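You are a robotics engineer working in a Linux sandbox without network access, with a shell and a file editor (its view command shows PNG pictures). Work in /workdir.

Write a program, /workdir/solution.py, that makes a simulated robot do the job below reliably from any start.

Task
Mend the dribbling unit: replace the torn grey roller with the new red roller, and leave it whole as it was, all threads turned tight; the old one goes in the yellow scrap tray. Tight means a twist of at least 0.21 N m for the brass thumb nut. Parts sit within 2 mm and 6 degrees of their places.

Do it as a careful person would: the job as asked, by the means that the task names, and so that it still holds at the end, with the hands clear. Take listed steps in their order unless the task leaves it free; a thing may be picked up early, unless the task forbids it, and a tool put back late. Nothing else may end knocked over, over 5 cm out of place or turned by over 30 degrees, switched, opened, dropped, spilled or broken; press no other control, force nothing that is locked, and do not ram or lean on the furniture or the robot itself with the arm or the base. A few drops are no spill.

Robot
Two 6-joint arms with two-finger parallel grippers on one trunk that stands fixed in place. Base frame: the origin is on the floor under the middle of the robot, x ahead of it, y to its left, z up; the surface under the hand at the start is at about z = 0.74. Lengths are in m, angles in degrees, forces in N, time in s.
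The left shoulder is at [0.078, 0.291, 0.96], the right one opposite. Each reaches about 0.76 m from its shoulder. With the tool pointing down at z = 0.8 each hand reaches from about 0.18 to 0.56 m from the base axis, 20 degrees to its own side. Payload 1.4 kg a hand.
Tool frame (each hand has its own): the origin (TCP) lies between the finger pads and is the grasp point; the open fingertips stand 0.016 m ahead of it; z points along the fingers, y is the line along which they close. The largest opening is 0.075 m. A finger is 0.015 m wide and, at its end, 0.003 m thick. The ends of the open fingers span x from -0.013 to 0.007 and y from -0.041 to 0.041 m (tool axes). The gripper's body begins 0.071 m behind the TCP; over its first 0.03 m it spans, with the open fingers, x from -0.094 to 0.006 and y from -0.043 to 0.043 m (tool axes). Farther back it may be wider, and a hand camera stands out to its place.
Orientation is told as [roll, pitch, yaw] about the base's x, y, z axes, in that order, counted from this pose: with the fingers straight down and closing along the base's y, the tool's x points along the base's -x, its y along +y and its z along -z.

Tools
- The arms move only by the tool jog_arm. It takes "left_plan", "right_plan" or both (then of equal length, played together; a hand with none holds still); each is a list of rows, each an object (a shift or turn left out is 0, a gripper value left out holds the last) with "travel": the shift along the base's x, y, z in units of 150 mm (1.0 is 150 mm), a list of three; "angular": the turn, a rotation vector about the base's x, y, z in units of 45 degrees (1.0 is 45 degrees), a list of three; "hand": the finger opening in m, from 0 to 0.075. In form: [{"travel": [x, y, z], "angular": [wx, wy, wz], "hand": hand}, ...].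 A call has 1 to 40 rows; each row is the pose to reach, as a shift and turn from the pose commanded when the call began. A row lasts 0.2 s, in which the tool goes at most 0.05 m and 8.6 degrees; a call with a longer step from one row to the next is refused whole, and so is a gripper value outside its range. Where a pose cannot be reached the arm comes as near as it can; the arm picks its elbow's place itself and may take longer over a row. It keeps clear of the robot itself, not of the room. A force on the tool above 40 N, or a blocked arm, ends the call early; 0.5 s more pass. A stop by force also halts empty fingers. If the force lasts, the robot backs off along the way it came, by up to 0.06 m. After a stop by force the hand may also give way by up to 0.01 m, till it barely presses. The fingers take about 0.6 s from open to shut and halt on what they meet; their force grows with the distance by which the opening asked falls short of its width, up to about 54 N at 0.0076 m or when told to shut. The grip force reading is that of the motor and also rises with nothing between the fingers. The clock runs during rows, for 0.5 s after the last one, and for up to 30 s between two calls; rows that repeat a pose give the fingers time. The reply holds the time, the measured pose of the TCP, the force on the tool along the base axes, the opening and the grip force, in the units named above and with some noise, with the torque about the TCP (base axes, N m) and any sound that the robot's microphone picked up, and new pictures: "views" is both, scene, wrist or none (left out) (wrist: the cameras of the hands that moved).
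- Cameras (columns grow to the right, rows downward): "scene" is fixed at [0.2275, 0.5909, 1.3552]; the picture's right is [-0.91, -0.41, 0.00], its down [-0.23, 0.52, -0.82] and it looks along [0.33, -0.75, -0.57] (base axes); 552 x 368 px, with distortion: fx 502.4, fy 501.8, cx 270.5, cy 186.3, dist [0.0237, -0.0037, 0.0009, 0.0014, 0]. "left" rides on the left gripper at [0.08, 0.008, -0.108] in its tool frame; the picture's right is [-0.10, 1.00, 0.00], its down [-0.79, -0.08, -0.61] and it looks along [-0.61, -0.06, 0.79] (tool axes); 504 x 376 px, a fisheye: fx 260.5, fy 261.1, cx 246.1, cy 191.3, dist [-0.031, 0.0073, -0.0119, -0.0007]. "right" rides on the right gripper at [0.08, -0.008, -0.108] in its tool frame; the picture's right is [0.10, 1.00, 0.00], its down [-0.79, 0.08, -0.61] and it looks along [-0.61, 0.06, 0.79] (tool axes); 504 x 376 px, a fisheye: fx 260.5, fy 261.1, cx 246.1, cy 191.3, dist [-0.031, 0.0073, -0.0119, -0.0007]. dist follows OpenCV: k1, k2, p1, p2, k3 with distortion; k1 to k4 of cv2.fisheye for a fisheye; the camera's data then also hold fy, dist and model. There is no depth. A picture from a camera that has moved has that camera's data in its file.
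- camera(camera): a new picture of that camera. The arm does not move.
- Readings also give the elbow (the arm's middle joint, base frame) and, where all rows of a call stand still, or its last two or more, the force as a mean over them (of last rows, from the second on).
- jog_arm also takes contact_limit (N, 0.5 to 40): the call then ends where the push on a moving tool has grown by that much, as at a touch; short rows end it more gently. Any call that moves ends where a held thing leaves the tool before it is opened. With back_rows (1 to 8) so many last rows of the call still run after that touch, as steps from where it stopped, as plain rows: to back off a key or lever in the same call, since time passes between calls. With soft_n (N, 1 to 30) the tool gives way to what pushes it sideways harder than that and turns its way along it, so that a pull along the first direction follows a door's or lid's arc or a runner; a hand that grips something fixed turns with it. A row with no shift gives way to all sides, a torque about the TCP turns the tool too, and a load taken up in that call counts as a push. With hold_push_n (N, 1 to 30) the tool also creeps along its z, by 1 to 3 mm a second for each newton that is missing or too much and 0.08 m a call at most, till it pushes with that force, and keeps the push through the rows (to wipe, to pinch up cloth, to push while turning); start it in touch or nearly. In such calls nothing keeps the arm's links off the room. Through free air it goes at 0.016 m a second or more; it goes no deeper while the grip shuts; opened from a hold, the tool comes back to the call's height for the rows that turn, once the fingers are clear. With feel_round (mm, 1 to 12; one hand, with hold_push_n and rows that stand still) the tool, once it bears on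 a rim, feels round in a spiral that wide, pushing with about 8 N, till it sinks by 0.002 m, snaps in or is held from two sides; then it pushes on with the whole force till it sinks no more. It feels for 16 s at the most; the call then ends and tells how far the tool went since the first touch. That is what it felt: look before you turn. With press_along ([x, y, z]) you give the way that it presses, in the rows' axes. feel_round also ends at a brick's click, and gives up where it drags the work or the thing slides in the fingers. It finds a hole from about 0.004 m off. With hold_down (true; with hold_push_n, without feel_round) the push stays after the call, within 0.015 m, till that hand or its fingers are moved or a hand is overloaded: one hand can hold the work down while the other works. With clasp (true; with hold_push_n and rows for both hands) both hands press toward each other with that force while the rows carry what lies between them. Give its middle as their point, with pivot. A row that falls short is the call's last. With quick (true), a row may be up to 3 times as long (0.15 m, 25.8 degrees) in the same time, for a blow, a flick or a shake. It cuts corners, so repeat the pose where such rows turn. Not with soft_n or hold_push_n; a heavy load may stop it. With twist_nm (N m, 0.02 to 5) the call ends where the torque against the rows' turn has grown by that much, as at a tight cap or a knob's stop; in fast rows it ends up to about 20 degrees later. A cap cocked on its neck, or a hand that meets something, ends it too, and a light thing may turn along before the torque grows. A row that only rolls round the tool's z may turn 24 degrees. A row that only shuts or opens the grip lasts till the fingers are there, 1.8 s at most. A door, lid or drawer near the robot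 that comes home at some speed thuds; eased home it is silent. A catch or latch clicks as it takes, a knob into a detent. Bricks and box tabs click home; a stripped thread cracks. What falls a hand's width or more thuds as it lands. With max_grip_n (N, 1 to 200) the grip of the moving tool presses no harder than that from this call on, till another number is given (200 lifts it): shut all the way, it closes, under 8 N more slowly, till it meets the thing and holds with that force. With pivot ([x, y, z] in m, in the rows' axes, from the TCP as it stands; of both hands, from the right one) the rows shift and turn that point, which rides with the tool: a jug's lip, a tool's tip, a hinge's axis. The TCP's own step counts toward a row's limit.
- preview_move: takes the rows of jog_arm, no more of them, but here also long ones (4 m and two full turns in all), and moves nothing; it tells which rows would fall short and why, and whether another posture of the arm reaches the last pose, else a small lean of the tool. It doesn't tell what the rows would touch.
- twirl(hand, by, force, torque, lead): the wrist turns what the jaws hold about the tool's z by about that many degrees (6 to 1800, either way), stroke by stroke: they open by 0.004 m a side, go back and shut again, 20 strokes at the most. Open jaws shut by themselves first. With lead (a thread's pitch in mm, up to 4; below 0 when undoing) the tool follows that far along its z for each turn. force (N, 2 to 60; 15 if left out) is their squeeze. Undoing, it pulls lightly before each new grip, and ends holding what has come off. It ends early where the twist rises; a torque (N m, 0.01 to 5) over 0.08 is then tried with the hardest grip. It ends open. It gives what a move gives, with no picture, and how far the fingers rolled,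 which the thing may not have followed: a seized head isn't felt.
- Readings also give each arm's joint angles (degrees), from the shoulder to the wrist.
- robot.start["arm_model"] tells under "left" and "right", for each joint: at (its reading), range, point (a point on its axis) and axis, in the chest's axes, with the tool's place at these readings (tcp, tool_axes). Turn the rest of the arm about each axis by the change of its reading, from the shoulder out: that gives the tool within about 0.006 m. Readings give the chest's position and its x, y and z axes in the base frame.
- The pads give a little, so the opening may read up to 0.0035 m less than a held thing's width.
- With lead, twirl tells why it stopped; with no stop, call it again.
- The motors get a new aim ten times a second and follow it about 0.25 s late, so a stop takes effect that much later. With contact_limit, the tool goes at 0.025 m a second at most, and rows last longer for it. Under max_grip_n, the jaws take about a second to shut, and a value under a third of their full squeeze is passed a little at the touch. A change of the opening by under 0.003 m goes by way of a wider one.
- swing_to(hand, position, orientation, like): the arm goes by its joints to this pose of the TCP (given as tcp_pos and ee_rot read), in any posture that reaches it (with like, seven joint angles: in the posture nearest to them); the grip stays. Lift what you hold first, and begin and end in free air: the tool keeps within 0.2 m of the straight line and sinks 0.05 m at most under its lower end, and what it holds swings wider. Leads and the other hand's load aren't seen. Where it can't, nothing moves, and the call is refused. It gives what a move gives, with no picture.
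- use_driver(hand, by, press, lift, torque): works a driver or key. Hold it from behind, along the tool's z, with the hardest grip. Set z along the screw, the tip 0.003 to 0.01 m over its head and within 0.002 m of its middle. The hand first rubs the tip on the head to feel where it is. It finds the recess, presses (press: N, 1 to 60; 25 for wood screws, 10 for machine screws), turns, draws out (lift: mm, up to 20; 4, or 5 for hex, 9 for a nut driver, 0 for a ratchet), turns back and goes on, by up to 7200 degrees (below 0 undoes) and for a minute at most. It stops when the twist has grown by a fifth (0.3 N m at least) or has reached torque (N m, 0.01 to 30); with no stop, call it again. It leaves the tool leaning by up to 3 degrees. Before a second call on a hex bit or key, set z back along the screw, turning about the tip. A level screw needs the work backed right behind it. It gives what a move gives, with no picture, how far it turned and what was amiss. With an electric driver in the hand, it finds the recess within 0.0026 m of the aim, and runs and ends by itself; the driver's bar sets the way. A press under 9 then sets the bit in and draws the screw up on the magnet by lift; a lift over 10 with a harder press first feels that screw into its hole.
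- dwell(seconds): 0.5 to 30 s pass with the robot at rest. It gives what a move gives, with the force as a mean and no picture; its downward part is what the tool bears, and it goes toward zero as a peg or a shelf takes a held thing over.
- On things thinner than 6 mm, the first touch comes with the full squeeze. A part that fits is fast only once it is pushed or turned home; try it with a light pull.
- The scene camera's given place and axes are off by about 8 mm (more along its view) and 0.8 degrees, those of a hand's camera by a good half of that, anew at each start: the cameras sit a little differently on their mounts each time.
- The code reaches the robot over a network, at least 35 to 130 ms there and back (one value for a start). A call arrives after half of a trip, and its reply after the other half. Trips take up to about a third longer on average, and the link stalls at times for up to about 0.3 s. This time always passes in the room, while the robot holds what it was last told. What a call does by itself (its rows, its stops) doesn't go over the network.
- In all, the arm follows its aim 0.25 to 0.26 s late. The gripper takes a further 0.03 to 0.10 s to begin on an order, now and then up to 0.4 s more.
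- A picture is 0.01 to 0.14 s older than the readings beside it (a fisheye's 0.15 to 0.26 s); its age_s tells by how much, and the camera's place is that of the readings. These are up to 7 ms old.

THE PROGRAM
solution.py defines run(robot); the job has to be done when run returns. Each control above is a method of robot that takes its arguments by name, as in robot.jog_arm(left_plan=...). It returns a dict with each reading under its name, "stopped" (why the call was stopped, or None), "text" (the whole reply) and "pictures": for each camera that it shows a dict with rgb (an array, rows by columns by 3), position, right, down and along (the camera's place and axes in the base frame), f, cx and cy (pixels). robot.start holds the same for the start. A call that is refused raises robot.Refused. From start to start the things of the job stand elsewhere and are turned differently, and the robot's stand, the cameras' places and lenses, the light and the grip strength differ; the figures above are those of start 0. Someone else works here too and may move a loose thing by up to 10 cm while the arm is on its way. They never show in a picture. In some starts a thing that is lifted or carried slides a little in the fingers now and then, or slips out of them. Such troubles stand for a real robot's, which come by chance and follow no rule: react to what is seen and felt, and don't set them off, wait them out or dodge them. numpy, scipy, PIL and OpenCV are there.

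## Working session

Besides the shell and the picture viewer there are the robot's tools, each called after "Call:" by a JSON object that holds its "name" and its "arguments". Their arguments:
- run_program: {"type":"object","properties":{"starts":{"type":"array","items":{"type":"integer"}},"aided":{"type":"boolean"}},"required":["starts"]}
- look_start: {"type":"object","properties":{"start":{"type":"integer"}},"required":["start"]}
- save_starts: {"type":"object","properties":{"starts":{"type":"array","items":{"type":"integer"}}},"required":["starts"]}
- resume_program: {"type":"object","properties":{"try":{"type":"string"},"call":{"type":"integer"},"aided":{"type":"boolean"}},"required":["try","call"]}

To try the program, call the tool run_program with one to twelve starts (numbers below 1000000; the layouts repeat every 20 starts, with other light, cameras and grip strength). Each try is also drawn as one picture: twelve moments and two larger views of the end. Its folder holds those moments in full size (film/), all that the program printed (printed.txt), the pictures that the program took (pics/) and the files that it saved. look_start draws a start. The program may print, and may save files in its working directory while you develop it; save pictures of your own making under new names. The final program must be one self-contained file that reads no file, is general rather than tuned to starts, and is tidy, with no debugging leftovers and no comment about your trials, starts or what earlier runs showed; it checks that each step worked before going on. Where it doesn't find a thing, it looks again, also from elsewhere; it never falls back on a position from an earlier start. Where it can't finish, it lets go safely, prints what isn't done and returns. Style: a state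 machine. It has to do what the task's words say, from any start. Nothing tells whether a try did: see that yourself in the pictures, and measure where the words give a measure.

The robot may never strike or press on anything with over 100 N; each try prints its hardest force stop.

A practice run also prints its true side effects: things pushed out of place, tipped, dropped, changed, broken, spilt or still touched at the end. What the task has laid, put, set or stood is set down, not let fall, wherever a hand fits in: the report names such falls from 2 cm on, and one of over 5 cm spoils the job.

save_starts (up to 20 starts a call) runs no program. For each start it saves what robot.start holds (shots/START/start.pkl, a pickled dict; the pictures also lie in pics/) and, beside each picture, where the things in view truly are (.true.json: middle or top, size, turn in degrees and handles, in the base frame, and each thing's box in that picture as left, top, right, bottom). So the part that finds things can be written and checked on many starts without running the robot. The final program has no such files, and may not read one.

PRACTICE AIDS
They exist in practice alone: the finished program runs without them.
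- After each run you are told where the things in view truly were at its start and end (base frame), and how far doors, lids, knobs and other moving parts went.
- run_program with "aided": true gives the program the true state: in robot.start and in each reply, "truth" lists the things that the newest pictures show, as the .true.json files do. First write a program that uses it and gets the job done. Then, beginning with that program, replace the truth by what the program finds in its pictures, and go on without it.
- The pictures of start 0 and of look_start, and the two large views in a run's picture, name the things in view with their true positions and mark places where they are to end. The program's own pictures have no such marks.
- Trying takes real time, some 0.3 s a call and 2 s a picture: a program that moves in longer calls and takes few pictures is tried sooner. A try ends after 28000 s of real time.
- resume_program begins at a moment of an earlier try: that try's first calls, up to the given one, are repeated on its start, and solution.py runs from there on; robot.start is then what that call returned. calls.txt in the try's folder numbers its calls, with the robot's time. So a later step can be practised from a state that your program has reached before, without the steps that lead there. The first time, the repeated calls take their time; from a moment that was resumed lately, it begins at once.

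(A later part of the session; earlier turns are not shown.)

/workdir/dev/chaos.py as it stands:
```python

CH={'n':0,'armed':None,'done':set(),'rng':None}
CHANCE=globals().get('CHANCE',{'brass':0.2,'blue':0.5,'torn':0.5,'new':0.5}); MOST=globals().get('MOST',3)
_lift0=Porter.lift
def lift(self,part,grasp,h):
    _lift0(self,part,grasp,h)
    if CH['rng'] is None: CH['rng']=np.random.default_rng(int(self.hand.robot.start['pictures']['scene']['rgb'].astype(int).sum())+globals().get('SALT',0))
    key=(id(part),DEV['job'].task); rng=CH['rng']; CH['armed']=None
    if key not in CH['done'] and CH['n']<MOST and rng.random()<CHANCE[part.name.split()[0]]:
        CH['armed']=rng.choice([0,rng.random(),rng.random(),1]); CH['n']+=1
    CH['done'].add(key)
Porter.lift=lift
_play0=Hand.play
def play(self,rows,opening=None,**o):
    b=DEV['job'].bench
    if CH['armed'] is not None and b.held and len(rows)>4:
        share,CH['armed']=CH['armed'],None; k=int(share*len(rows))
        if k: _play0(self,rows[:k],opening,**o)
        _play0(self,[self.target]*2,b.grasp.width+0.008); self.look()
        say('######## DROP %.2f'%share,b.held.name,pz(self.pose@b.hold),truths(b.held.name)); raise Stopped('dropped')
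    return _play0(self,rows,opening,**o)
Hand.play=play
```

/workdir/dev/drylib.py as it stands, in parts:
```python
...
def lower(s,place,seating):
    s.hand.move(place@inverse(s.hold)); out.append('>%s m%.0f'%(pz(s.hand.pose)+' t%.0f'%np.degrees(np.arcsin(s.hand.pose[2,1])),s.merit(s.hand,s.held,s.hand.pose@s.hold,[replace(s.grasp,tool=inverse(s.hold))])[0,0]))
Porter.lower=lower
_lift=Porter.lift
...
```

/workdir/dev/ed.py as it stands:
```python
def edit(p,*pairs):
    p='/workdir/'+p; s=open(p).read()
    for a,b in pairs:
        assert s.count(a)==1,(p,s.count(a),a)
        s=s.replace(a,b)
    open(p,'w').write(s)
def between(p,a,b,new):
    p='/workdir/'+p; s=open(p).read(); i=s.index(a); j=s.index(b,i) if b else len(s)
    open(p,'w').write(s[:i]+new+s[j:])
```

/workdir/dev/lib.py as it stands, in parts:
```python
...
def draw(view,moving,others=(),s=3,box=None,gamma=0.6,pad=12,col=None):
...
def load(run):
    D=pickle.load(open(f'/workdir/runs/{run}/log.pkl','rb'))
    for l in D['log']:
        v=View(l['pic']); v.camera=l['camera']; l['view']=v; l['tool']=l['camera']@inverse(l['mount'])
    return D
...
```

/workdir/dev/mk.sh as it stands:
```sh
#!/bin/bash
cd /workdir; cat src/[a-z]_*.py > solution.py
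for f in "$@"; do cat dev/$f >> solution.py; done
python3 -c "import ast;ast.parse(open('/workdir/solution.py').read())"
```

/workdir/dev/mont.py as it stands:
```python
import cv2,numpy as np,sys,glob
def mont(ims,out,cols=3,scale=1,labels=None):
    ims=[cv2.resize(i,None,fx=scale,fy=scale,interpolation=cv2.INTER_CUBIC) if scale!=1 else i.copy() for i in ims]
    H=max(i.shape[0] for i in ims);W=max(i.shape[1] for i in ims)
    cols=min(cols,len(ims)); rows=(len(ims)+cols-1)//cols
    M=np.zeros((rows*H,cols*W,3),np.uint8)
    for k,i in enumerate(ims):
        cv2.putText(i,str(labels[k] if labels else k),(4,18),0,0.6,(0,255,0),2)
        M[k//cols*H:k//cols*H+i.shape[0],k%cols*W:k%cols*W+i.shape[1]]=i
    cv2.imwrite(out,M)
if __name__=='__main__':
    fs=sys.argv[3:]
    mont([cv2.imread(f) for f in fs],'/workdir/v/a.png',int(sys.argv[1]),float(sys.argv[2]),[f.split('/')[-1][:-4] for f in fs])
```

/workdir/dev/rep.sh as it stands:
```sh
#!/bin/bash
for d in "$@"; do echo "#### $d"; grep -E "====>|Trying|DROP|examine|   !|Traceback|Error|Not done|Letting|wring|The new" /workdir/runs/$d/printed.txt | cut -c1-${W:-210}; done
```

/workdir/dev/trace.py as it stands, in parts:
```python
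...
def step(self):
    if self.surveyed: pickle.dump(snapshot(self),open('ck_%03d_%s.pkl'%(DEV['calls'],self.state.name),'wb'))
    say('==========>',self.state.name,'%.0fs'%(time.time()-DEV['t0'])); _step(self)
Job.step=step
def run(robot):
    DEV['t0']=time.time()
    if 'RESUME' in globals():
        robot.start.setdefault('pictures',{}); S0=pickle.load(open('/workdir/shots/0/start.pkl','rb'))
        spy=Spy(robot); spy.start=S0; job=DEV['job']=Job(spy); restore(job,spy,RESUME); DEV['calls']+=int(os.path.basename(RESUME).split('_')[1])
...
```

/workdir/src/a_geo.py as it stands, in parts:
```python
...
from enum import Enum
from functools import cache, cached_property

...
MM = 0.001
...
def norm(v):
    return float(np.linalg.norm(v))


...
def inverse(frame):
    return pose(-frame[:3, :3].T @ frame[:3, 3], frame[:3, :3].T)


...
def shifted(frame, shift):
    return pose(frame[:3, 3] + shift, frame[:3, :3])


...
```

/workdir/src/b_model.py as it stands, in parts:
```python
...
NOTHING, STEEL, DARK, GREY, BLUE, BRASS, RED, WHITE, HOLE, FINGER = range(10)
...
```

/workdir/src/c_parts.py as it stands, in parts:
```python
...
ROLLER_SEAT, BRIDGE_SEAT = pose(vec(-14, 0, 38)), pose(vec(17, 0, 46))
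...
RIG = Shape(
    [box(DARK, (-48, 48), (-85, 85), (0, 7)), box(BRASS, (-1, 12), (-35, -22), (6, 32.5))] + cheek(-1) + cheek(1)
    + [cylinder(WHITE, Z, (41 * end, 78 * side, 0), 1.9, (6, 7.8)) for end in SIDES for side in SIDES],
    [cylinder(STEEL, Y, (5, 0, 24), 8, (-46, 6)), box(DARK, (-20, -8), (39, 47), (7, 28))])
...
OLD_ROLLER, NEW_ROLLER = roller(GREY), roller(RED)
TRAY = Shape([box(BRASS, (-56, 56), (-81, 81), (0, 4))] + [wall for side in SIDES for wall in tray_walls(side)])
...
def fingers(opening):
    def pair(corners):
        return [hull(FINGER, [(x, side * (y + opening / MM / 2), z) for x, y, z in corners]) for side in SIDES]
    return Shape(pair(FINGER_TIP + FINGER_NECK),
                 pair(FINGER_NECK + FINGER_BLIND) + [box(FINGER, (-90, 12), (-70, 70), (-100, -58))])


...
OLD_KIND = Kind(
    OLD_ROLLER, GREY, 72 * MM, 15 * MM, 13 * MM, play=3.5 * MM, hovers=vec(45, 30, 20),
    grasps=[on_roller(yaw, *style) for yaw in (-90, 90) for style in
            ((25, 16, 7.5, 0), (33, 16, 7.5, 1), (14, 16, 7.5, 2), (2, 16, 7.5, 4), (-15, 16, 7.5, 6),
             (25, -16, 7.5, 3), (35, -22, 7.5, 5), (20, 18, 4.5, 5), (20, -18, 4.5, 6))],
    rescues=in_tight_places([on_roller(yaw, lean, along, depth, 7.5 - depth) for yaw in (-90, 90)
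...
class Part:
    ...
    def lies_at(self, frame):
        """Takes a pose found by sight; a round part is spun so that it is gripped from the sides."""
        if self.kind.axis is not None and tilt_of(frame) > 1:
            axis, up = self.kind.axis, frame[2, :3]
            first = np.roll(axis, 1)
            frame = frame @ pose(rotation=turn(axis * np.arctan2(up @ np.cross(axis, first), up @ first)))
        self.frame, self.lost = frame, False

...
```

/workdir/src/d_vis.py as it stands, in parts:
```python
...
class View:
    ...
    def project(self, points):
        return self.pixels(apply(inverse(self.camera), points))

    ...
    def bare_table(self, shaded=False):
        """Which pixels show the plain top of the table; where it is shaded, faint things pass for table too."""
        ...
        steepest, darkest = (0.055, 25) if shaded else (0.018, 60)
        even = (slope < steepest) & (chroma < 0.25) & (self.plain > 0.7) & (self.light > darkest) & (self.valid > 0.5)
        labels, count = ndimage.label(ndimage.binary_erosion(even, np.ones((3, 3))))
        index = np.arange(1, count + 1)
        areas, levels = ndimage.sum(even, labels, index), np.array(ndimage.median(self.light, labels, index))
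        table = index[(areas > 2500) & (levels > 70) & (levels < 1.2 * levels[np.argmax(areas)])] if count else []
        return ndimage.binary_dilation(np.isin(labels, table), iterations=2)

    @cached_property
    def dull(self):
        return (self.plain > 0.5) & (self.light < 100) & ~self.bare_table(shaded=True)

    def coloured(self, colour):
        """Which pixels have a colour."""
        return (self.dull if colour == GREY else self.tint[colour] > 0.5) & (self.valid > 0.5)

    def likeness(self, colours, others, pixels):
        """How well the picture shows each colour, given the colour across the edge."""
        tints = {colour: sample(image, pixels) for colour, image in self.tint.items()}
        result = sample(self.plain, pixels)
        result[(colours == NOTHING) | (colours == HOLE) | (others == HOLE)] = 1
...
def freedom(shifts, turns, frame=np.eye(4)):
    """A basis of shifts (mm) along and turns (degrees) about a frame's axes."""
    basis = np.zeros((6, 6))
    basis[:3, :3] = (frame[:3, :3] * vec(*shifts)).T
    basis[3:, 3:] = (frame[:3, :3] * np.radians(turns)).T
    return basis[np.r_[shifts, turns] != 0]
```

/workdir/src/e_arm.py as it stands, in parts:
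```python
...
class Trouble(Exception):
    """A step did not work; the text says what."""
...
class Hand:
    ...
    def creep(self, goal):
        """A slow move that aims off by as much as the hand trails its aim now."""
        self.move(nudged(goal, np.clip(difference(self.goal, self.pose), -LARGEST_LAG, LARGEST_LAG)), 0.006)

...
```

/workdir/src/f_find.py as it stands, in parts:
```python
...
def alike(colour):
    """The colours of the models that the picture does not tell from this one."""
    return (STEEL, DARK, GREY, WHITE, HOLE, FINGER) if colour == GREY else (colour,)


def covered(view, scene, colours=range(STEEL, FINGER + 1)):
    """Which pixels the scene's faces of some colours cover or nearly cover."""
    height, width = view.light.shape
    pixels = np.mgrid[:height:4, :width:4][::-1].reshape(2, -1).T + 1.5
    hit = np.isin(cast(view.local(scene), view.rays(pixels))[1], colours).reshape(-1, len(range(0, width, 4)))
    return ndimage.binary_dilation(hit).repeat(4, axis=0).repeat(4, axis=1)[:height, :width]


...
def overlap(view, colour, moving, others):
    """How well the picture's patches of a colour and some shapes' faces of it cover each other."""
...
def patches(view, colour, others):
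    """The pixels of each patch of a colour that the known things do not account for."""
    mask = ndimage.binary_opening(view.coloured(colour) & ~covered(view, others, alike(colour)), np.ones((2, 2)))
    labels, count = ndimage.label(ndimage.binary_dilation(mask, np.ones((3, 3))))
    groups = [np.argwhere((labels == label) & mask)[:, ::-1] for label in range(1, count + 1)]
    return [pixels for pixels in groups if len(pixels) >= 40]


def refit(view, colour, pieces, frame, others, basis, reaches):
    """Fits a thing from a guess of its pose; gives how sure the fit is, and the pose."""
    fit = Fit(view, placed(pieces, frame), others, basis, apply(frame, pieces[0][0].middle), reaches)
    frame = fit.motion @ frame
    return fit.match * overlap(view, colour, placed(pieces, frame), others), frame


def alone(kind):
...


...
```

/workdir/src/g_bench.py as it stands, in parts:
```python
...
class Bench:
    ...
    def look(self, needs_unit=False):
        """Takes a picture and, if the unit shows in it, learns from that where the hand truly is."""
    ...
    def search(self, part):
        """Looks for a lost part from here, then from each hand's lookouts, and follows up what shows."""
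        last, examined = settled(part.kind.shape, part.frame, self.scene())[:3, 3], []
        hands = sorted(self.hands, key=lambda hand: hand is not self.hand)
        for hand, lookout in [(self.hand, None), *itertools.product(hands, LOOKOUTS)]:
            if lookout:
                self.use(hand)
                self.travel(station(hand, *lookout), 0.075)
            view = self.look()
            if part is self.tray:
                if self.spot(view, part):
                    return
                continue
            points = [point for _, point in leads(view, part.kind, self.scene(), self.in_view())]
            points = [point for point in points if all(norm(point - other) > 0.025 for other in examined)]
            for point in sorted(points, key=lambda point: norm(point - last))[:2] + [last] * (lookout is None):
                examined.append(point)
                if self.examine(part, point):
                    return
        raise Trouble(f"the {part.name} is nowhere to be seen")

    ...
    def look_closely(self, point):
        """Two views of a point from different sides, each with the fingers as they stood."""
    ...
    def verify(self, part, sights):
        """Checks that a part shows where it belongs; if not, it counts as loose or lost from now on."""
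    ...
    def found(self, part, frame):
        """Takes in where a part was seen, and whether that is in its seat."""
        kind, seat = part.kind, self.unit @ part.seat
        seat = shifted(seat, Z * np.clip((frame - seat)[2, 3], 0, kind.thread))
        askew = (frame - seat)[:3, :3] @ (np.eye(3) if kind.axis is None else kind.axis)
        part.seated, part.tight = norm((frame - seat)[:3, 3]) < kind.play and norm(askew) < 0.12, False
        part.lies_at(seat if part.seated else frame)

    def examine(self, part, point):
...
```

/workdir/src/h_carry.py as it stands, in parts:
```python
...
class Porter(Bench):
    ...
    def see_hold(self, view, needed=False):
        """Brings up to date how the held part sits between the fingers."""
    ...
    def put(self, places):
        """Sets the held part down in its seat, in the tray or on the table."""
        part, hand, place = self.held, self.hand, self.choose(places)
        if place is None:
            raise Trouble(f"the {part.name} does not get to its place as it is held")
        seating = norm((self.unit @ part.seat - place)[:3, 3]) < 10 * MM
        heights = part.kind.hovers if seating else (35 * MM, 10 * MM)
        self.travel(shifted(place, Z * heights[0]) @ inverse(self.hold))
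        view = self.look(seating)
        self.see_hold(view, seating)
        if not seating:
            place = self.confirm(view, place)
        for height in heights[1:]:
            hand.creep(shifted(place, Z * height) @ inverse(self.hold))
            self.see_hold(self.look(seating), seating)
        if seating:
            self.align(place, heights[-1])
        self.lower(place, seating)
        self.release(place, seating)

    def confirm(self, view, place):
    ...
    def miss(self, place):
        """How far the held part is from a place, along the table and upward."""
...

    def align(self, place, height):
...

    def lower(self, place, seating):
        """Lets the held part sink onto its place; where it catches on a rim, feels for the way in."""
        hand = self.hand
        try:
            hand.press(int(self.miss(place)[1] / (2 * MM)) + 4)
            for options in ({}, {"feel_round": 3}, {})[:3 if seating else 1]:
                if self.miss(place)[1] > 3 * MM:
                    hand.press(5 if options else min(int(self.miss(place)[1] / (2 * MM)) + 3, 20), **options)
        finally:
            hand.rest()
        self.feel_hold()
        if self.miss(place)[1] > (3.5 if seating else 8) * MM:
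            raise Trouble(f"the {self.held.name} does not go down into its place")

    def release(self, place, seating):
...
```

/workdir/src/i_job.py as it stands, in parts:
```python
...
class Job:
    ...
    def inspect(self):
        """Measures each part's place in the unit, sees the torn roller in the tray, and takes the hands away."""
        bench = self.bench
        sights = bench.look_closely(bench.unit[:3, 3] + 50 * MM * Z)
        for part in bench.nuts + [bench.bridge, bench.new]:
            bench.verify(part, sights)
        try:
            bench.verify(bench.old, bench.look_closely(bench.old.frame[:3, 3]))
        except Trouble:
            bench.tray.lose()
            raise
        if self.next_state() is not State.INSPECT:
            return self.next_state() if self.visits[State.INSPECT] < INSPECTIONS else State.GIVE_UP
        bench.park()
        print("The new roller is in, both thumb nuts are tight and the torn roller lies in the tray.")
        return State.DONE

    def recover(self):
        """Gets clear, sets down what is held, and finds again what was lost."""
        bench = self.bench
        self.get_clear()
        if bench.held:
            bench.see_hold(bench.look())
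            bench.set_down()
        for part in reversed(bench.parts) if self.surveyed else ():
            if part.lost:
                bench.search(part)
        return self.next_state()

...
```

```bash
cd /workdir; W=190 dev/rep.sh 027_start7 027_start5
```

```text
#### 027_start7
   0| ==========> SURVEY 0s
  29| ==========> REMOVE_NUT 100s
 127| ==========> REMOVE_NUT 307s
 215| ==========> REMOVE_BRIDGE 495s
 230| ######## DROP 0.13 blue clamp bridge (559 100 835.8 y0 t1) [542 101 797] y-90 t0
Trying to take the bridge off: dropped
 230| ==========> RECOVER 524s
 240|   examine True [600.4 100.6 740.0] (559 101 786.0 y1 t0) [542 101 797] y-90 t0 60s
 240| ==========> REMOVE_BRIDGE 588s
 263| ==========> SCRAP_OLD 641s
 278| ######## DROP 0.00 torn grey roller (526 99 807.1 y1 t16) [525 100 784] y-91 t26
Trying to put the torn roller in the tray: dropped
 278| ==========> RECOVER 671s
 288|   examine False [447.4 30.5 746.3] (526 99 807.1 y1 t16) [525 100 784] y-91 t26 12s
 294|   examine False [422.6 192.5 740.0] (526 99 807.1 y1 t16) [525 100 784] y-91 t26 20s
 301|   examine True [526.0 99.0 792.7] (528 101 778.0 y1 t0) [525 100 784] y-91 t26 24s
 301| ==========> SCRAP_OLD 732s
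Trying to put the torn roller in the tray: the torn grey roller is no longer where it was seen
 305| ==========> RECOVER 750s
 315|   examine False [447.3 30.4 746.5] (528 101 778.0 y1 t17) [525 100 784] y-91 t26 13s
 321|   examine False [423.2 192.0 740.0] (528 101 778.0 y1 t17) [525 100 784] y-91 t26 24s
 328|   examine True [528.0 100.6 778.0] (528 100 780.8 y-1 t7) [525 100 784] y-91 t26 33s
 328| ==========> SCRAP_OLD 826s
 352| ==========> FIT_NEW 895s
 367| ######## DROP 0.00 new red roller (402 236 785.9 y16 t1) [402 236 753] y-74 t2
Trying to fit the new roller: dropped
 367| ==========> RECOVER 924s
 377|   examine True [404.2 227.8 740.0] (402 235 751.9 y17 t0) [402 236 753] y-74 t2 45s
 377| ==========> FIT_NEW 975s
 412|    ! jog_arm ['stopped in row 5 (left hand): it sank and bears again, or is held from two sides; the commanded pose is now the measured one']
 417| ==========> FIT_BRIDGE 1089s
 447| ==========> FIT_NUT 1151s
 477| ==========> FIT_NUT 1216s
 555|    ! jog_arm ['stopped in row 9 (left hand): the torque grew by the amount asked; the commanded pose is now the measured one']
 565|   wring 0.10 2 2 8 12 6 9 7 8 5 l (555 50 814.4 y-8 t30) lag [0.6 0.7 -1.0] o26.2 F[2.6 -1.4 -2.4] Tz0.05 [468 237 747] y121 t0 [557  48 803] y-7 t0 17s
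 568|    ! jog_arm ['stopped in row 8 (left hand): the torque grew by the amount asked; the commanded pose is now the measured one']
 573|   wring 0.44 3 7 53 51 l (556 49 815.1 y9 t31) lag [1.8 0.9 -0.2] o26.7 F[5.6 -5.0 0.7] Tz0.51 [468 237 747] y121 t0 [557  48 803] y-86 t0 6s
 576| ==========> FIT_NUT 1439s
 599|    ! jog_arm ['stopped in row 5 (left hand): it sank and bears again, or is held from two sides; the commanded pose is now the measured one']
 604| ==========> FIT_NUT 1491s
 673|    ! jog_arm ['stopped in row 3 (left hand): the torque grew by the amount asked; the commanded pose is now the measured one']
 684|   wring 0.52 3 -3 6 20 19 28 35 37 47 55 l (552 152 814.7 y16 t30) lag [-1.2 0.4 -0.6] o25.8 F[4.6 -3.0 0.5] Tz0.55 [557 152 803] y89 t0 [557  48 803] y-86 t0 14s
 687| ==========> INSPECT 1667s
The new roller is in, both thumb nuts are tight and the torn roller lies in the tray.
#### 027_start5
   0| ==========> SURVEY 0s
  29| ==========> REMOVE_NUT 106s
 118| ==========> REMOVE_NUT 304s
 206| ==========> REMOVE_BRIDGE 490s
 221| ######## DROP 0.75 blue clamp bridge (351 57 821.3 y-0 t0) [321  67 751] y-94 t0
Trying to take the bridge off: dropped
 221| ==========> RECOVER 522s
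 231|   examine True [347.4 56.0 740.0] (350 56 741.1 y0 t0) [321  67 751] y-94 t0 52s
 231| ==========> SCRAP_OLD 579s
Trying to put the torn roller in the tray: the torn grey roller is no longer where it was seen
 238| ==========> RECOVER 606s
 248|   examine True [424.2 31.0 746.7] (488 101 778.0 y4 t0) [476 100 778] y-90 t0 17s
 248| ==========> SCRAP_OLD 628s
 263| ######## DROP 1.00 torn grey roller (530 -143 790.5 y4 t0) [ 500 -145  757] y-91 t16
Trying to put the torn roller in the tray: dropped
 263| ==========> RECOVER 663s
 273|   examine True [528.7 -133.7 744.0] (531 -143 754.9 y4 t0) [ 500 -145  757] y-91 t16 28s
 273| ==========> FIT_NEW 696s
 289| ######## DROP 0.62 new red roller (530 76 840.3 y5 t6) [640 146 753] y-53 t107
Trying to fit the new roller: dropped
 289| ==========> RECOVER 739s
 299|   examine True [667.6 143.4 740.0] (647 156 749.6 y41 t0) [640 146 753] y-53 t107 28s
 299| ==========> FIT_NEW 772s
 337| ==========> FIT_BRIDGE 857s
 363| ==========> FIT_NUT 920s
 398|    ! jog_arm ['stopped in row 5 (left hand): it sank and bears again, or is held from two sides; the commanded pose is now the measured one']
 403| ==========> FIT_NUT 1027s
 463|    ! jog_arm ['stopped in row 9 (left hand): the torque grew by the amount asked; the commanded pose is now the measured one']
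 473|   wring 0.04 5 3 6 3 3 5 7 6 6 l (519 52 815.1 y5 t30) lag [1.3 1.1 -0.9] o26.0 F[-1.8 1.2 -0.9] Tz0.06 [390 168 747] y118 t0 [507  48 804] y-74 t0 18s
 482|    ! jog_arm ['stopped in row 8 (left hand): the torque grew by the amount asked; the commanded pose is now the measured one']
 487|   wring 0.64 2 -2 59 67 l (519 50 815.4 y23 t30) lag [1.3 0.6 0.1] o27.0 F[4.6 -5.0 -0.6] Tz0.67 [390 168 747] y118 t0 [507  48 803] y-33 t0 6s
 490| ==========> FIT_NUT 1259s
Trying to screw the thumb nuts on tight: the brass thumb nut is no longer where it was seen
 493| ==========> RECOVER 1267s
 503|   examine True [420.1 251.2 740.0] (413 249 738.3 y0 t1) [412 253 747] y117 t0 [507  48 803] y-33 t0 38s
 503| ==========> FIT_NUT 1312s
Trying to screw the thumb nuts on tight: the brass thumb nut does not go down into its place
 540| ==========> RECOVER 1406s
 555| ==========> FIT_NUT 1437s
 590|    ! jog_arm ['stopped in row 5 (left hand): it sank and bears again, or is held from two sides; the commanded pose is now the measured one']
 595| ==========> FIT_NUT 1519s
 664|    ! jog_arm ['stopped in row 3 (left hand): the torque grew by the amount asked; the commanded pose is now the measured one']
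 675|   wring 0.46 0 2 31 23 22 33 39 45 43 50 l (508 154 814.5 y15 t30) lag [-1.8 0.4 -0.7] o26.2 F[1.3 -1.2 2.3] Tz0.50 [507 152 803] y119 t0 [507  48 803] y-32 t0 14s
 678| ==========> INSPECT 1686s
The new roller is in, both thumb nuts are tight and the torn roller lies in the tray.
```

```bash
cd /workdir && for d in 027_start7 027_start5 023_start4 023_start6; do echo "## $d"; grep -E "  align|  lower|  press" runs/$d/printed.txt | awk '/align/{p=1} p; /lower/{p=0}' | cut -c1-150; done; sed -n '/^ 503| =====/,/^ 540| ====/p' runs/027_start5/printed.txt | cut -c1-150 | tail -42
```

```text
## 027_start7
 409|   align [2.0 21.1][528 102 799] y-90 t15 29s
 410|   press l (527 124 802.6 y-89 t30) lag [-0.0 1.8 -6.1] o24.6 F[-4.1 1.3 4.2] Tz0.04 6s
 411|   press l (527 123 797.7 y-89 t30) lag [0.5 0.8 -11.0] o24.6 F[-2.0 -0.5 6.4] Tz0.06 3s
 412|   press l (525 123 786.7 y-89 t31) lag [-1.5 0.9 -22.0] o24.6 F[-1.9 0.8 4.3] Tz0.01 6s
 413|   lower [0.8 0.2][526 100 778] y-90 t15 16s
 441|   align [0.8 28.2][540 100 825] y-90 t1 7s
 442|   press l (554 101 814.3 y1 t31) lag [-1.0 0.7 -30.5] o51.0 F[-4.8 2.4 5.4] Tz0.02 6s
 443|   lower [0.6 0.4][541  99 797] y-90 t1 7s
 471|   align [0.7 10.8][468 237 747] y121 t0 [557  49 821] y-52 t0 8s
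 472|   press l (556 54 819.1 y-59 t30) lag [0.1 -1.0 -13.8] o26.7 F[3.9 0.5 8.6] Tz-0.06 4s
 473|   lower [1.2 -0.9][468 237 747] y121 t0 [557  48 809] y-52 t0 5s
 596|   align [0.8 14.3][557 153 824] y120 t1 [557  48 803] y-86 t0 0s
 597|   press l (554 159 832.8 y-60 t28) lag [-3.4 1.2 -6.2] o25.5 F[-2.5 0.9 1.0] Tz0.02 4s
 598|   press l (554 159 832.1 y-60 t28) lag [-3.5 1.0 -6.9] o25.5 F[-4.6 2.1 3.6] Tz-0.02 2s
 599|   press l (556 159 822.6 y-60 t29) lag [-1.9 1.0 -16.4] o25.5 F[-1.6 -0.7 1.0] Tz-0.04 4s
 600|   lower [0.8 -0.5][557 152 809] y120 t0 [557  48 803] y-86 t0 12s
## 027_start5
 331|   align [0.5 19.8][476 101 798] y-90 t121 25s
 332|   press l (484 123 784.2 y-86 t37) lag [-0.9 1.3 -20.5] o25.0 F[-1.5 -0.1 3.5] Tz0.10 5s
 333|   lower [0.9 -0.3][476 100 778] y-90 t121 5s
 357|   align [1.0 28.7][491  99 826] y-90 t1 0s
 358|   press l (513 102 813.5 y3 t30) lag [-2.0 1.0 -31.5] o51.1 F[-2.7 0.6 4.6] Tz-0.05 6s
 359|   lower [0.9 -0.4][491 100 797] y-90 t0 7s
 395|   align [1.5 11.7][390 168 747] y118 t0 [507  50 821] y38 t0 30s
 396|   press l (520 56 830.7 y-56 t30) lag [-0.7 -0.1 -3.6] o26.6 F[0.7 -0.8 4.0] Tz0.05 3s
 397|   press l (519 55 830.5 y-56 t30) lag [-0.7 -0.5 -3.8] o26.6 F[0.8 -0.2 4.5] Tz0.06 2s
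 398|   press l (519 52 820.9 y-56 t32) lag [-1.1 -4.1 -13.4] o26.4 F[-0.5 0.6 1.8] Tz0.02 9s
 399|   lower [3.0 -0.5][390 168 747] y118 t0 [507  48 809] y39 t0 15s
 535|   align [2.2 11.7][505 150 822] y151 t1 [507  48 803] y-33 t0 20s
 536|   press l (512 152 829.9 y34 t16) lag [-1.4 -0.2 -4.3] o26.9 F[-2.6 -0.4 4.1] Tz0.04 3s
 537|   press l (512 152 829.8 y34 t16) lag [-1.4 -0.4 -4.4] o26.9 F[-0.9 0.4 4.4] Tz0.00 2s
 538|   press l (508 153 829.6 y33 t17) lag [-4.5 0.9 -4.6] o26.9 F[-5.7 0.9 3.6] Tz0.04 15s
 539|   press l (508 153 829.6 y33 t17) lag [-4.7 0.5 -4.6] o26.9 F[-2.6 0.9 5.6] Tz-0.02 2s
 550|   press l (395 162 760.7 y30 t15) lag [-2.2 0.7 -10.0] o26.9 F[0.3 0.3 2.3] Tz0.03 4s
 551|   lower [0.6 1.2][391 168 748] y147 t0 [507  48 803] y-33 t0 5s
 587|   align [1.8 13.1][509 151 823] y150 t0 [507  48 803] y-33 t0 21s
 588|   press l (512 158 830.4 y-56 t29) lag [-0.0 -0.9 -4.4] o26.1 F[-3.8 0.8 3.0] Tz0.04 4s
 589|   press l (512 158 830.2 y-56 t29) lag [-0.1 -1.4 -4.6] o26.1 F[-2.5 1.4 4.9] Tz0.03 2s
 590|   press l (510 160 820.7 y-57 t30) lag [-1.8 0.5 -14.0] o26.1 F[-1.6 0.6 3.2] Tz0.01 13s
 591|   lower [1.4 -0.9][507 152 809] y150 t0 [507  48 803] y-33 t0 19s
## 023_start4
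 308|   align [1.2 16.2][475  52 796] y-90 t3 22s
 309|   press l (480 69 800.2 y-89 t12) lag [-0.6 1.1 -7.4] o25.1 F[-2.3 0.5 4.1] Tz-0.01 5s
 310|   press l (480 69 800.2 y-89 t12) lag [-0.5 1.2 -7.4] o25.1 F[-3.2 0.8 3.2] Tz-0.01 2s
 311|   press l (480 67 786.3 y-89 t15) lag [-0.4 -0.7 -21.2] o25.1 F[-0.7 0.9 2.1] Tz0.01 13s
 312|   lower [1.8 -1.5][476  50 778] y-90 t1 21s
 344|   align [0.1 28.5][490  50 825] y-90 t1 15s
 345|   press l (508 50 822.6 y1 t30) lag [-0.6 0.4 -21.6] o50.8 F[-4.0 0.8 0.7] Tz0.03 5s
 346|   press l (509 50 821.8 y1 t30) lag [-0.4 0.7 -22.4] o50.8 F[-3.2 0.4 5.8] Tz0.01 2s
 347|   press l (508 50 814.7 y1 t31) lag [-0.6 0.5 -29.5] o50.8 F[2.3 -3.4 4.8] Tz0.07 5s
 348|   lower [1.6 0.7][491  51 798] y-89 t1 13s
 384|   align [4.7 10.3][390 155 747] y134 t0 [503   2 820] y118 t1 24s
 385|   press l (505 6 830.2 y-59 t29) lag [-2.8 1.8 -3.7] o26.1 F[-5.3 3.2 0.0] Tz-0.04 4s
 386|   press l (506 6 829.6 y-59 t29) lag [-2.7 1.6 -4.2] o26.1 F[-3.9 3.2 3.0] Tz-0.04 3s
 387|   press l (510 5 820.1 y-59 t31) lag [1.6 0.9 -13.8] o26.1 F[3.2 -1.2 3.7] Tz0.01 14s
 388|   lower [1.5 -0.4][390 155 747] y134 t0 [507  -2 809] y118 t0 22s
 545|   align [0.4 12.7][508 101 822] y134 t1 [507  -2 803] y87 t0 6s
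 546|   press l (508 106 821.0 y-59 t29) lag [-1.6 1.4 -15.1] o27.0 F[-0.1 0.2 10.1] Tz0.08 3s
 547|   lower [0.9 -0.5][507 102 809] y134 t0 [507  -2 803] y87 t0 4s
## 023_start6
 327|   align [1.0 20.6][475 -49 798] y-90 t19 17s
 328|   press r (499 -35 795.9 y94 t25) lag [-0.9 -0.4 -10.7] o24.7 F[0.4 -1.4 0.7] Tz0.01 4s
 329|   press r (499 -35 785.7 y94 t25) lag [-0.6 -0.6 -20.9] o24.7 F[0.8 0.2 5.2] Tz0.02 2s
 330|   lower [1.1 0.7][476 -50 778] y-90 t19 7s
 354|   align [0.3 31.4][491 -50 828] y-90 t0 0s
 355|   press r (526 -47 821.6 y4 t30) lag [-0.5 -0.9 -24.2] o51.0 F[0.2 1.4 4.8] Tz-0.17 8s
 356|   press r (526 -47 821.6 y4 t30) lag [-0.5 -0.9 -24.2] o51.0 F[-1.5 1.5 3.2] Tz-0.09 2s
 357|   press r (526 -47 814.5 y4 t31) lag [-1.1 -1.0 -31.3] o51.0 F[2.4 2.9 3.1] Tz0.00 11s
 358|   lower [1.0 1.0][491 -50 797] y-90 t0 21s
 382|   align [0.2 12.8][401 -47 747] y121 t0 [ 507 -102  823] y118 t1 0s
 383|   press r (532 -104 820.7 y64 t29) lag [-2.0 -0.9 -16.2] o26.5 F[0.4 -0.3 9.7] Tz-0.04 4s
 384|   lower [0.1 -0.7][401 -47 747] y121 t0 [ 507 -102  809] y118 t0 5s
 510|   align [0.5 15.9][507   1 826] y-175 t1 [ 507 -102  803] y85 t0 20s
 511|   press r (524 0 829.8 y65 t29) lag [-0.8 0.0 -8.2] o26.8 F[0.8 -0.1 1.5] Tz-0.04 3s
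 512|   press r (523 1 819.9 y65 t29) lag [-1.3 0.7 -18.0] o26.8 F[1.9 -0.8 9.3] Tz0.04 2s
 513|   lower [3.0 -1.1][507   2 809] y-175 t0 [ 507 -102  803] y85 t0 5s
1082|   align [0.7 19.7][476 -50 797] y-90 t20 0s
1083|   press r (499 -37 788.9 y94 t24) lag [-0.8 -1.0 -18.0] o24.7 F[-0.4 0.0 2.3] Tz0.02 5s
1084|   press r (499 -37 786.1 y94 t24) lag [-0.9 -1.0 -20.8] o24.7 F[0.0 1.4 7.0] Tz-0.03 2s
1085|   lower [0.7 1.2][476 -50 779] y-90 t20 8s
1109|   align [0.3 29.5][491 -50 826] y-90 t0 0s
1110|   press r (526 -48 812.6 y5 t30) lag [-2.6 -0.0 -32.3] o51.2 F[-1.6 -1.3 7.4] Tz0.06 8s
1111|   lower [1.0 -0.1][491 -50 797] y-90 t0 9s
1147|   align [0.7 13.3][390  16 747] y-108 t0 [ 507 -101  822] y-72 t0 27s
1148|   press r (535 -106 820.6 y94 t29) lag [-0.1 -0.4 -14.5] o26.7 F[1.9 -0.2 4.3] Tz0.02 6s
1149|   lower [0.5 -0.5][390  16 747] y-108 t0 [ 507 -102  809] y-72 t0 7s
1262|   align [2.8 10.3][505  -2 821] y-75 t1 [ 507 -102  803] y-98 t0 23s
1263|   press r (524 -2 829.6 y64 t29) lag [-0.1 -1.2 -6.9] o26.4 F[-6.2 -2.4 1.1] Tz0.00 5s
1264|   press r (524 -2 829.2 y64 t29) lag [-0.5 -0.7 -7.3] o26.4 F[-4.0 -1.9 5.9] Tz0.02 2s
1265|   press r (524 1 819.8 y64 t30) lag [-0.8 2.1 -16.7] o26.4 F[4.0 2.8 4.4] Tz0.01 9s
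1266|   lower [1.8 -2.8][507   2 809] y-75 t0 [ 507 -102  803] y-98 t0 17s
1673|   align [0.5 20.1][477 -49 797] y-90 t7 0s
1674|   press r (498 -41 784.3 y94 t28) lag [-1.3 -3.1 -22.2] o24.8 F[-2.9 0.0 6.9] Tz-0.09 4s
1675|   lower [2.5 0.4][476 -50 778] y-90 t7 5s
1711|   align [2.3 28.1][488 -51 825] y-90 t1 16s
1712|   press r (525 -47 813.3 y5 t31) lag [-0.5 0.4 -30.8] o51.2 F[-0.4 -0.6 8.1] Tz0.12 4s
1713|   lower [0.3 0.6][491 -50 798] y-90 t1 5s
1737|   align [0.4 13.3][389  16 747] y-34 t0 [ 506 -102  823] y124 t1 0s
1738|   press r (533 -104 820.3 y64 t29) lag [-0.9 -0.3 -16.6] o26.4 F[0.2 -0.9 6.2] Tz0.01 3s
1739|   lower [0.4 -1.1][389  16 747] y-34 t0 [ 507 -102  809] y124 t0 4s
1842|   align [0.6 14.3][507   1 825] y59 t1 [ 507 -102  803] y95 t0 0s
1843|   press r (525 0 819.4 y64 t29) lag [-1.5 -1.3 -18.0] o25.5 F[-2.4 -1.9 7.2] Tz0.01 3s
1844|   lower [0.6 -1.4][507   2 809] y59 t0 [ 507 -102  803] y95 t0 4s
2160|   align [0.4 19.6][476 -49 796] y-90 t2 0s
2161|   press r (499 -37 787.2 y94 t25) lag [-1.0 -1.0 -18.0] o24.7 F[-2.5 -1.6 0.9] Tz-0.10 3s
2162|   press r (499 -38 784.8 y94 t25) lag [-0.7 -1.1 -20.4] o24.7 F[-3.1 -1.6 5.3] Tz-0.03 2s
2163|   lower [0.8 1.6][476 -50 778] y-90 t1 6s
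2199|   align [1.4 28.8][490 -51 826] y-90 t0 20s
2200|   press r (526 -48 821.6 y4 t30) lag [-1.3 -0.3 -23.2] o51.0 F[-3.0 -1.2 -0.1] Tz0.06 5s
2201|   press r (526 -48 813.1 y4 t30) lag [-0.9 -0.9 -31.7] o51.0 F[-0.5 -0.7 8.2] Tz0.08 2s
2202|   lower [0.9 0.0][491 -51 797] y-90 t0 7s
2226|   align [0.8 13.4][389  17 747] y-117 t0 [ 508 -102  822] y-60 t0 0s
2227|   press r (536 -106 820.6 y94 t29) lag [-0.7 -1.5 -15.6] o26.0 F[1.9 0.4 6.5] Tz0.02 3s
2228|   lower [0.4 -0.1][389  17 747] y-117 t0 [ 507 -102  809] y-60 t0 4s
2357|   align [2.3 11.1][505   1 820] y-53 t0 [ 507 -102  803] y-107 t0 19s
2358|   press r (523 2 822.4 y34 t30) lag [-0.4 -0.6 -12.9] o26.5 F[-0.6 0.5 2.0] Tz-0.04 3s
2359|   lower [0.3 1.1][507   2 810] y-53 t1 [ 507 -102  803] y-107 t0 4s
 503| ==========> FIT_NUT 1312s
 503|   merits [12.0, -inf] 0s
 503|   merits [16.0, -inf] 0s
 504|   travel l (410 249 802.2 y0 t16) lag [-0.9 -0.1 -1.2] o43.8 F[-0.2 -0.2 1.4] Tz-0.02 13s
 506|     learn l 0.60 n273 [-0.1 0.6 2.9 -0.2 0.7 0.3]
 506|     refit c5 0.60 m0.65 (412 250 740.3 y0 t1) [-1.0 0.6 2.1 0.1 0.3 -0.0]
 507|   creep l (409 250 778.9 y-0 t15) lag [-1.4 0.1 -1.0] o43.8 F[0.6 0.6 1.2] Tz0.02 2s
 509|     learn l 0.59 n198 [-1.6 0.6 1.3 0.2 0.4 0.4]
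 509|     refit c5 0.60 m0.64 (411 250 741.4 y0 t1) [-1.2 0.7 1.1 0.2 0.1 0.0]
 510|   creep l (408 251 761.1 y-0 t15) lag [-1.5 0.4 -1.5] o43.7 F[0.6 0.6 4.5] Tz0.05 2s
 514|     learn l 0.61 n258 [1.3 -0.7 -1.6 -0.1 0.1 -0.4]
 514|     refit c5 0.59 m0.63 (413 250 771.3 y-0 t0) [-0.3 0.5 0.0 0.1 0.5 -0.0]
 514|   lift brass thumb nut w28 s0.0 [413 253 777] y116 t0 [507  48 803] y-33 t0 5s
 514|   choose (515 155 802.0 y34 t0) 0s
 515|   travel l (513 153 849.6 y34 t15) lag [0.3 -0.5 -1.2] o26.9 F[-4.7 0.6 -1.1] Tz-0.01 5s
 517|     learn l 0.53 n456 [-0.6 -0.3 0.5 -0.4 -0.9 -0.0]
 517|     refit c5 0.54 m0.60 (515 154 830.4 y34 t1) [-0.1 -0.0 0.0 -0.0 0.1 -0.0]
 518|   creep l (512 154 842.2 y34 t15) lag [-0.5 0.2 -0.7] o26.9 F[-2.8 0.2 -0.5] Tz0.02 2s
 520|     learn l 0.53 n458 [-0.3 -1.1 0.3 -0.0 0.1 -0.1]
 520|     refit c5 0.63 m0.70 (514 154 822.8 y34 t0) [-0.1 -0.1 0.1 -0.1 0.1 -0.0]
 521|   creep l (513 154 833.9 y34 t16) lag [-0.1 0.3 -1.4] o26.9 F[-5.0 0.5 -0.4] Tz0.01 2s
 523|     learn l 0.50 n432 [0.6 -0.5 -0.4 -0.2 0.2 -0.2]
 523|     refit c5 0.60 m0.67 (516 154 813.9 y34 t0) [-0.1 -0.1 0.1 -0.0 0.0 -0.0]
 524|   rise l (515 153 840.8 y34 t15) lag [0.6 0.2 -0.1] o26.9 F[6.1 -2.6 -1.6] Tz0.01 2s
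 525|   creep l (511 153 832.4 y33 t16) lag [-1.3 -0.1 -2.2] o26.9 F[0.9 0.1 -2.2] Tz-0.01 1s
 527|     learn l 0.51 n439 [0.2 2.4 -0.5 0.1 0.2 0.2]
 527|     refit c5 0.61 m0.68 (513 156 812.7 y34 t0) [-0.1 -0.1 0.1 0.0 0.0 0.0]
 528|   rise l (513 157 839.7 y34 t16) lag [0.2 0.9 -0.4] o26.9 F[0.7 0.3 -2.3] Tz0.00 2s
 529|   creep l (512 153 833.0 y34 t16) lag [-1.4 0.2 -1.8] o26.9 F[2.3 -0.4 0.2] Tz-0.02 1s
 531|     learn l 0.53 n456 [-0.1 -1.0 0.5 0.2 -0.1 0.0]
 531|     refit c5 0.60 m0.67 (514 154 814.1 y34 t0) [-0.1 -0.0 0.0 0.0 0.0 0.0]
 532|   rise l (513 152 841.7 y34 t16) lag [0.1 0.5 0.4] o26.9 F[-0.7 0.5 -2.2] Tz-0.05 2s
 533|   creep l (512 153 832.7 y34 t16) lag [-0.9 -0.3 -1.2] o26.9 F[-2.4 0.1 0.5] Tz0.04 1s
 535|     learn l 0.54 n460 [-0.4 -0.9 0.2 0.1 -0.1 -0.1]
 535|     refit c5 0.59 m0.66 (514 153 813.7 y34 t0) [-0.1 -0.0 0.0 -0.0 0.2 -0.0]
 535|   align [2.2 11.7][505 150 822] y151 t1 [507  48 803] y-33 t0 20s
 536|   press l (512 152 829.9 y34 t16) lag [-1.4 -0.2 -4.3] o26.9 F[-2.6 -0.4 4.1] Tz0.04 3s
 537|   press l (512 152 829.8 y34 t16) lag [-1.4 -0.4 -4.4] o26.9 F[-0.9 0.4 4.4] Tz0.00 2s
 538|   press l (508 153 829.6 y33 t17) lag [-4.5 0.9 -4.6] o26.9 F[-5.7 0.9 3.6] Tz0.04 15s
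 539|   press l (508 153 829.6 y33 t17) lag [-4.7 0.5 -4.6] o26.9 F[-2.6 0.9 5.6] Tz-0.02 2s
Trying to screw the thumb nuts on tight: the brass thumb nut does not go down into its place
 540| ==========> RECOVER 1406s
```

```bash
cd /workdir/dev && cat > q3.py <<'E'
from lib import *
ims=[]
for run,calls in (('027_start5',(238,251,254,273)),('027_start7',(301,305,328,700))):
    L=load(run)['log']
    for c in calls:
        l=min(L,key=lambda l:abs(l['call']-c)); v=l['view']; U=l['unit']
        T=U@ROLLER_SEAT if c not in (273,700) else l['frames'][3]
        others=[(RIG,U),(TRAY,l['frames'][5]),(fingers(l['opening']),l['tool'])]
        s,T2=refit(v,GREY,alone(OLD_KIND),T,others,freedom([1.5]*3,[1.5]*3),(7,3,3)); print(run,l['call'],round(s,2),overlap(v,GREY,[(OLD_ROLLER,T2)],others))
        c0=v.project(T[:3,3]).astype(int); box=(max(c0[0]-110,0),max(c0[1]-80,0),c0[0]+110,c0[1]+80)
        ims.append(draw(v,[(OLD_ROLLER,T2)],others,s=2,box=box))
H=max(i.shape[0] for i in ims);W=max(i.shape[1] for i in ims)
ims=[cv2.copyMakeBorder(i,0,H-i.shape[0],0,W-i.shape[1],0) for i in ims]
cv2.imwrite('/workdir/v/a.png',np.vstack([np.hstack(ims[:4]),np.hstack(ims[4:])]))
E
python3 q3.py
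```

```text
027_start5 238 0.2 0.4024896265560166
027_start5 251 0.45 0.9913419913419913
027_start5 254 0.47 0.9917695473251029
027_start5 273 0.0 0.116
027_start7 301 0.47 0.9476923076923077
027_start7 305 0.29 0.9082969432314411
027_start7 328 0.4 0.941747572815534
027_start7 700 0.32 0.8440366972477065
```

View /workdir/v/a.png

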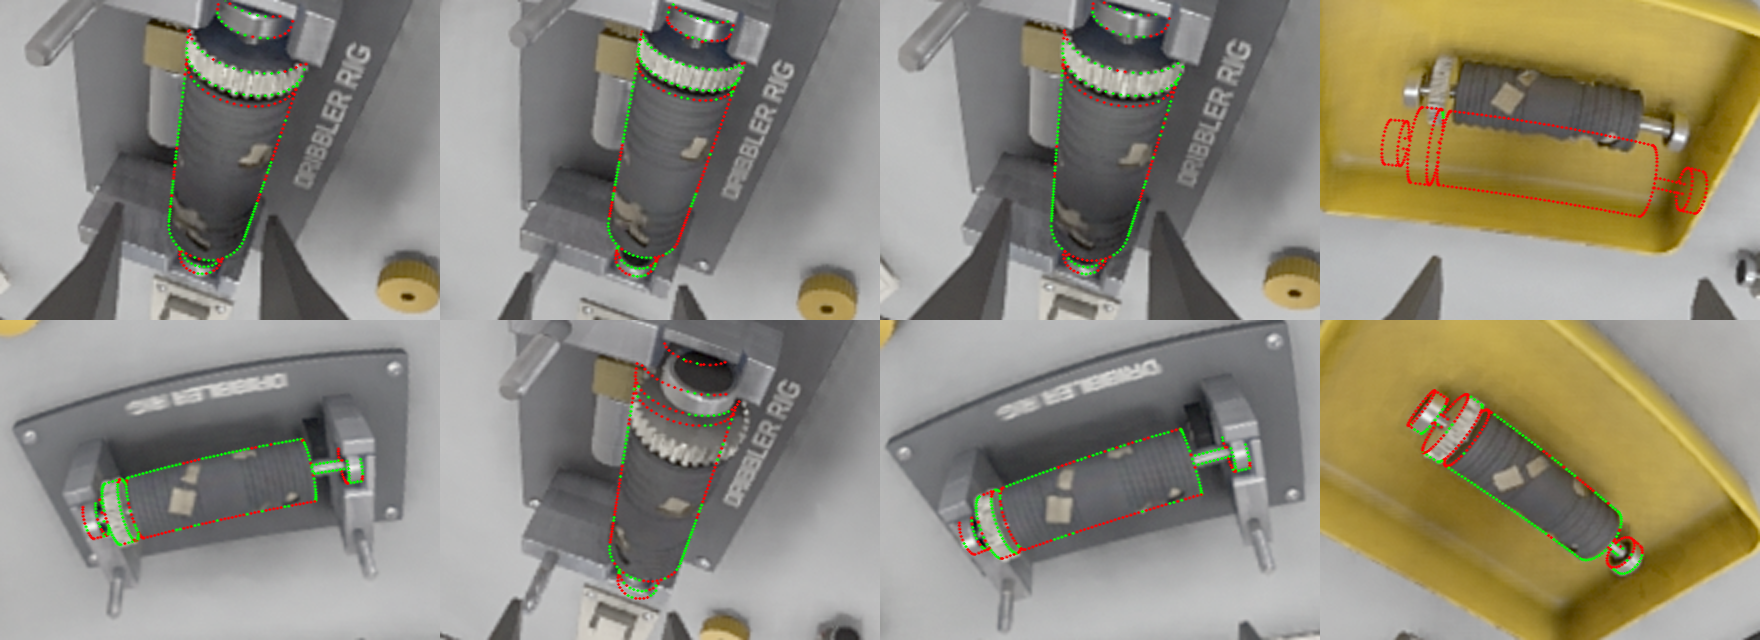

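```bash
cd /workdir/dev && python3 - <<'E'
from ed import *
edit('src/d_vis.py',
('''    @cached_property
    def dull(self):
        return (self.plain > 0.5) & (self.light < 100) & ~self.bare_table(shaded=True)

''',''),
("        return (self.dull if colour == GREY else self.tint[colour] > 0.5) & (self.valid > 0.5)",
 "        mask = (self.plain > 0.5) & (self.light < 100) if colour == GREY else self.tint[colour] > 0.5\n        return mask & (self.valid > 0.5)"))
edit('src/a_geo.py',("from functools import cache, cached_property","from functools import cache"))
edit('src/f_find.py',
('''    mask = ndimage.binary_opening(view.coloured(colour) & ~covered(view, others, alike(colour)), np.ones((2, 2)))
''','''    known = covered(view, others, alike(colour)) | (colour == GREY and view.bare_table(shaded=True))
    mask = ndimage.binary_opening(view.coloured(colour) & ~known, np.ones((2, 2)))
'''))
edit('src/g_bench.py',
('''            for point in sorted(points, key=lambda point: norm(point - last))[:2] + [last] * (lookout is None):
''','''            points = sorted(points, key=lambda point: norm(point - last))[:2]
            if lookout is None:
                points.insert(0 if part.kind.colour == GREY else 2, last)
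            for point in points:
'''))
edit('src/h_carry.py',
('''        for height in heights[1:]:
            hand.creep(shifted(place, Z * height) @ inverse(self.hold))
            self.see_hold(self.look(seating), seating)
        if seating:
            self.align(place, heights[-1])
        self.lower(place, seating)
        self.release(place, seating)
''','''        for _ in range(3 if seating else 1):
            for height in heights[1:]:
                hand.creep(shifted(place, Z * height) @ inverse(self.hold))
                self.see_hold(self.look(seating), seating)
            if seating:
                self.align(place, heights[-1])
            if self.lower(place, seating):
                return self.release(place, seating)
        raise Trouble(f"the {part.name} does not go down into its place")
'''),
('''"""Lets the held part sink onto its place; where it catches on a rim, feels for the way in."""''','''"""Lets the held part sink, feeling for the way in where it catches on a rim; tells whether it is down."""'''),
('''        if self.miss(place)[1] > (3.5 if seating else 8) * MM:
            raise Trouble(f"the {self.held.name} does not go down into its place")
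''','''        return self.miss(place)[1] < (3.5 if seating else 8) * MM
'''))
edit('dev/drylib.py',("replace(s.grasp,tool=inverse(s.hold))])[0,0]))\n","replace(s.grasp,tool=inverse(s.hold))])[0,0])); return True\n"))
E
export OMP_NUM_THREADS=1 OPENBLAS_NUM_THREADS=1; python3 q3.py; python3 exam.py 027_start7 301 328 288 294 > /tmp/a.txt 2>&1 &  python3 exam.py 027_start5 248 273 231 299; wait; cat /tmp/a.txt; ./mk.sh trace.py chaos.py
```

```text
027_start5 238 0.48 0.9875518672199171
027_start5 251 0.45 0.9913419913419913
027_start5 254 0.47 0.9917695473251029
027_start5 273 0.0 0.116
027_start7 301 0.47 0.9476923076923077
027_start7 305 0.29 0.9082969432314411
027_start7 328 0.4 0.941747572815534
027_start7 700 0.32 0.8440366972477065
248 torn grey roller False False 2s [] [([476, 100, 778], 0)]
273 torn grey roller True False 18s [(0.31, (531, -143, 755, 0)), (0.23, (532, -153, 754, 0))] [([500, -145, 757], 16)]
231 blue clamp bridge True False 35s [(0.68, (350, 56, 741, 0))] [([321, 67, 751], 0)]
299 new red roller True False 20s [(0.47, (647, 156, 750, 0)), (0.47, (649, 161, 750, 3)), (0.23, (642, 167, 751, 3))] [([640, 146, 753], 107)]
301 torn grey roller True True 9s [(0.44, (528, 101, 781, 5)), (0.39, (528, 99, 781, 17)), (0.2, (533, 101, 787, 3))] [([525, 100, 784], 26)]
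328 torn grey roller True False 9s [(0.4, (528, 100, 781, 7)), (0.4, (528, 100, 781, 18)), (0.33, (525, 103, 789, 1)), (0.31, (528, 101, 793, 1))] [([525, 100, 784], 26)]
288 torn grey roller False False 2s [] [([525, 100, 784], 26)]
294 torn grey roller False False 12s [] [([525, 100, 784], 26)]
```

```bash
cd /workdir/dev && python3 - <<'E'
from ed import *
edit('src/g_bench.py',
('''        askew = (frame - seat)[:3, :3] @ (np.eye(3) if kind.axis is None else kind.axis)
        part.seated, part.tight = norm((frame - seat)[:3, 3]) < kind.play and norm(askew) < 0.12, False
        part.lies_at(seat if part.seated else frame)
''','''        askew = norm((frame - seat)[:3, :3] @ (np.eye(3) if kind.axis is None else kind.axis))
        part.seated = norm((frame - seat)[:3, 3]) < kind.play and askew < (0.2 if kind.thread else 0.05)
        part.tight = False
        part.lies_at(seat if part.seated else frame)

    def verify_unit(self):
        sights = self.look_closely(self.unit[:3, 3] + 50 * MM * Z)
        for part in self.parts:
            if part.seated:
                self.verify(part, sights)
'''))
edit('src/i_job.py',
('''        sights = bench.look_closely(bench.unit[:3, 3] + 50 * MM * Z)
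        for part in bench.nuts + [bench.bridge, bench.new]:
            bench.verify(part, sights)
''','''        bench.verify_unit()
'''),
('''        for part in reversed(bench.parts) if self.surveyed else ():
            if part.lost:
                bench.search(part)
        return''','''        if self.surveyed:
            for part in reversed(bench.parts):
                if part.lost:
                    bench.search(part)
            if self.troubles[self.task] % 3 == 0:
                bench.verify_unit()
        return'''))
E
./mk.sh trace.py chaos.py
```

```text
(no output)
```

Call:
{"name": "run_program", "arguments": {"starts": [12,18,19,10], "aided": true}}

```text
start 12: the simulator could not run this start; take another

start 18: the simulator could not run this start; take another

start 19: the simulator could not run this start; take another

start 10: the simulator could not run this start; take another
```

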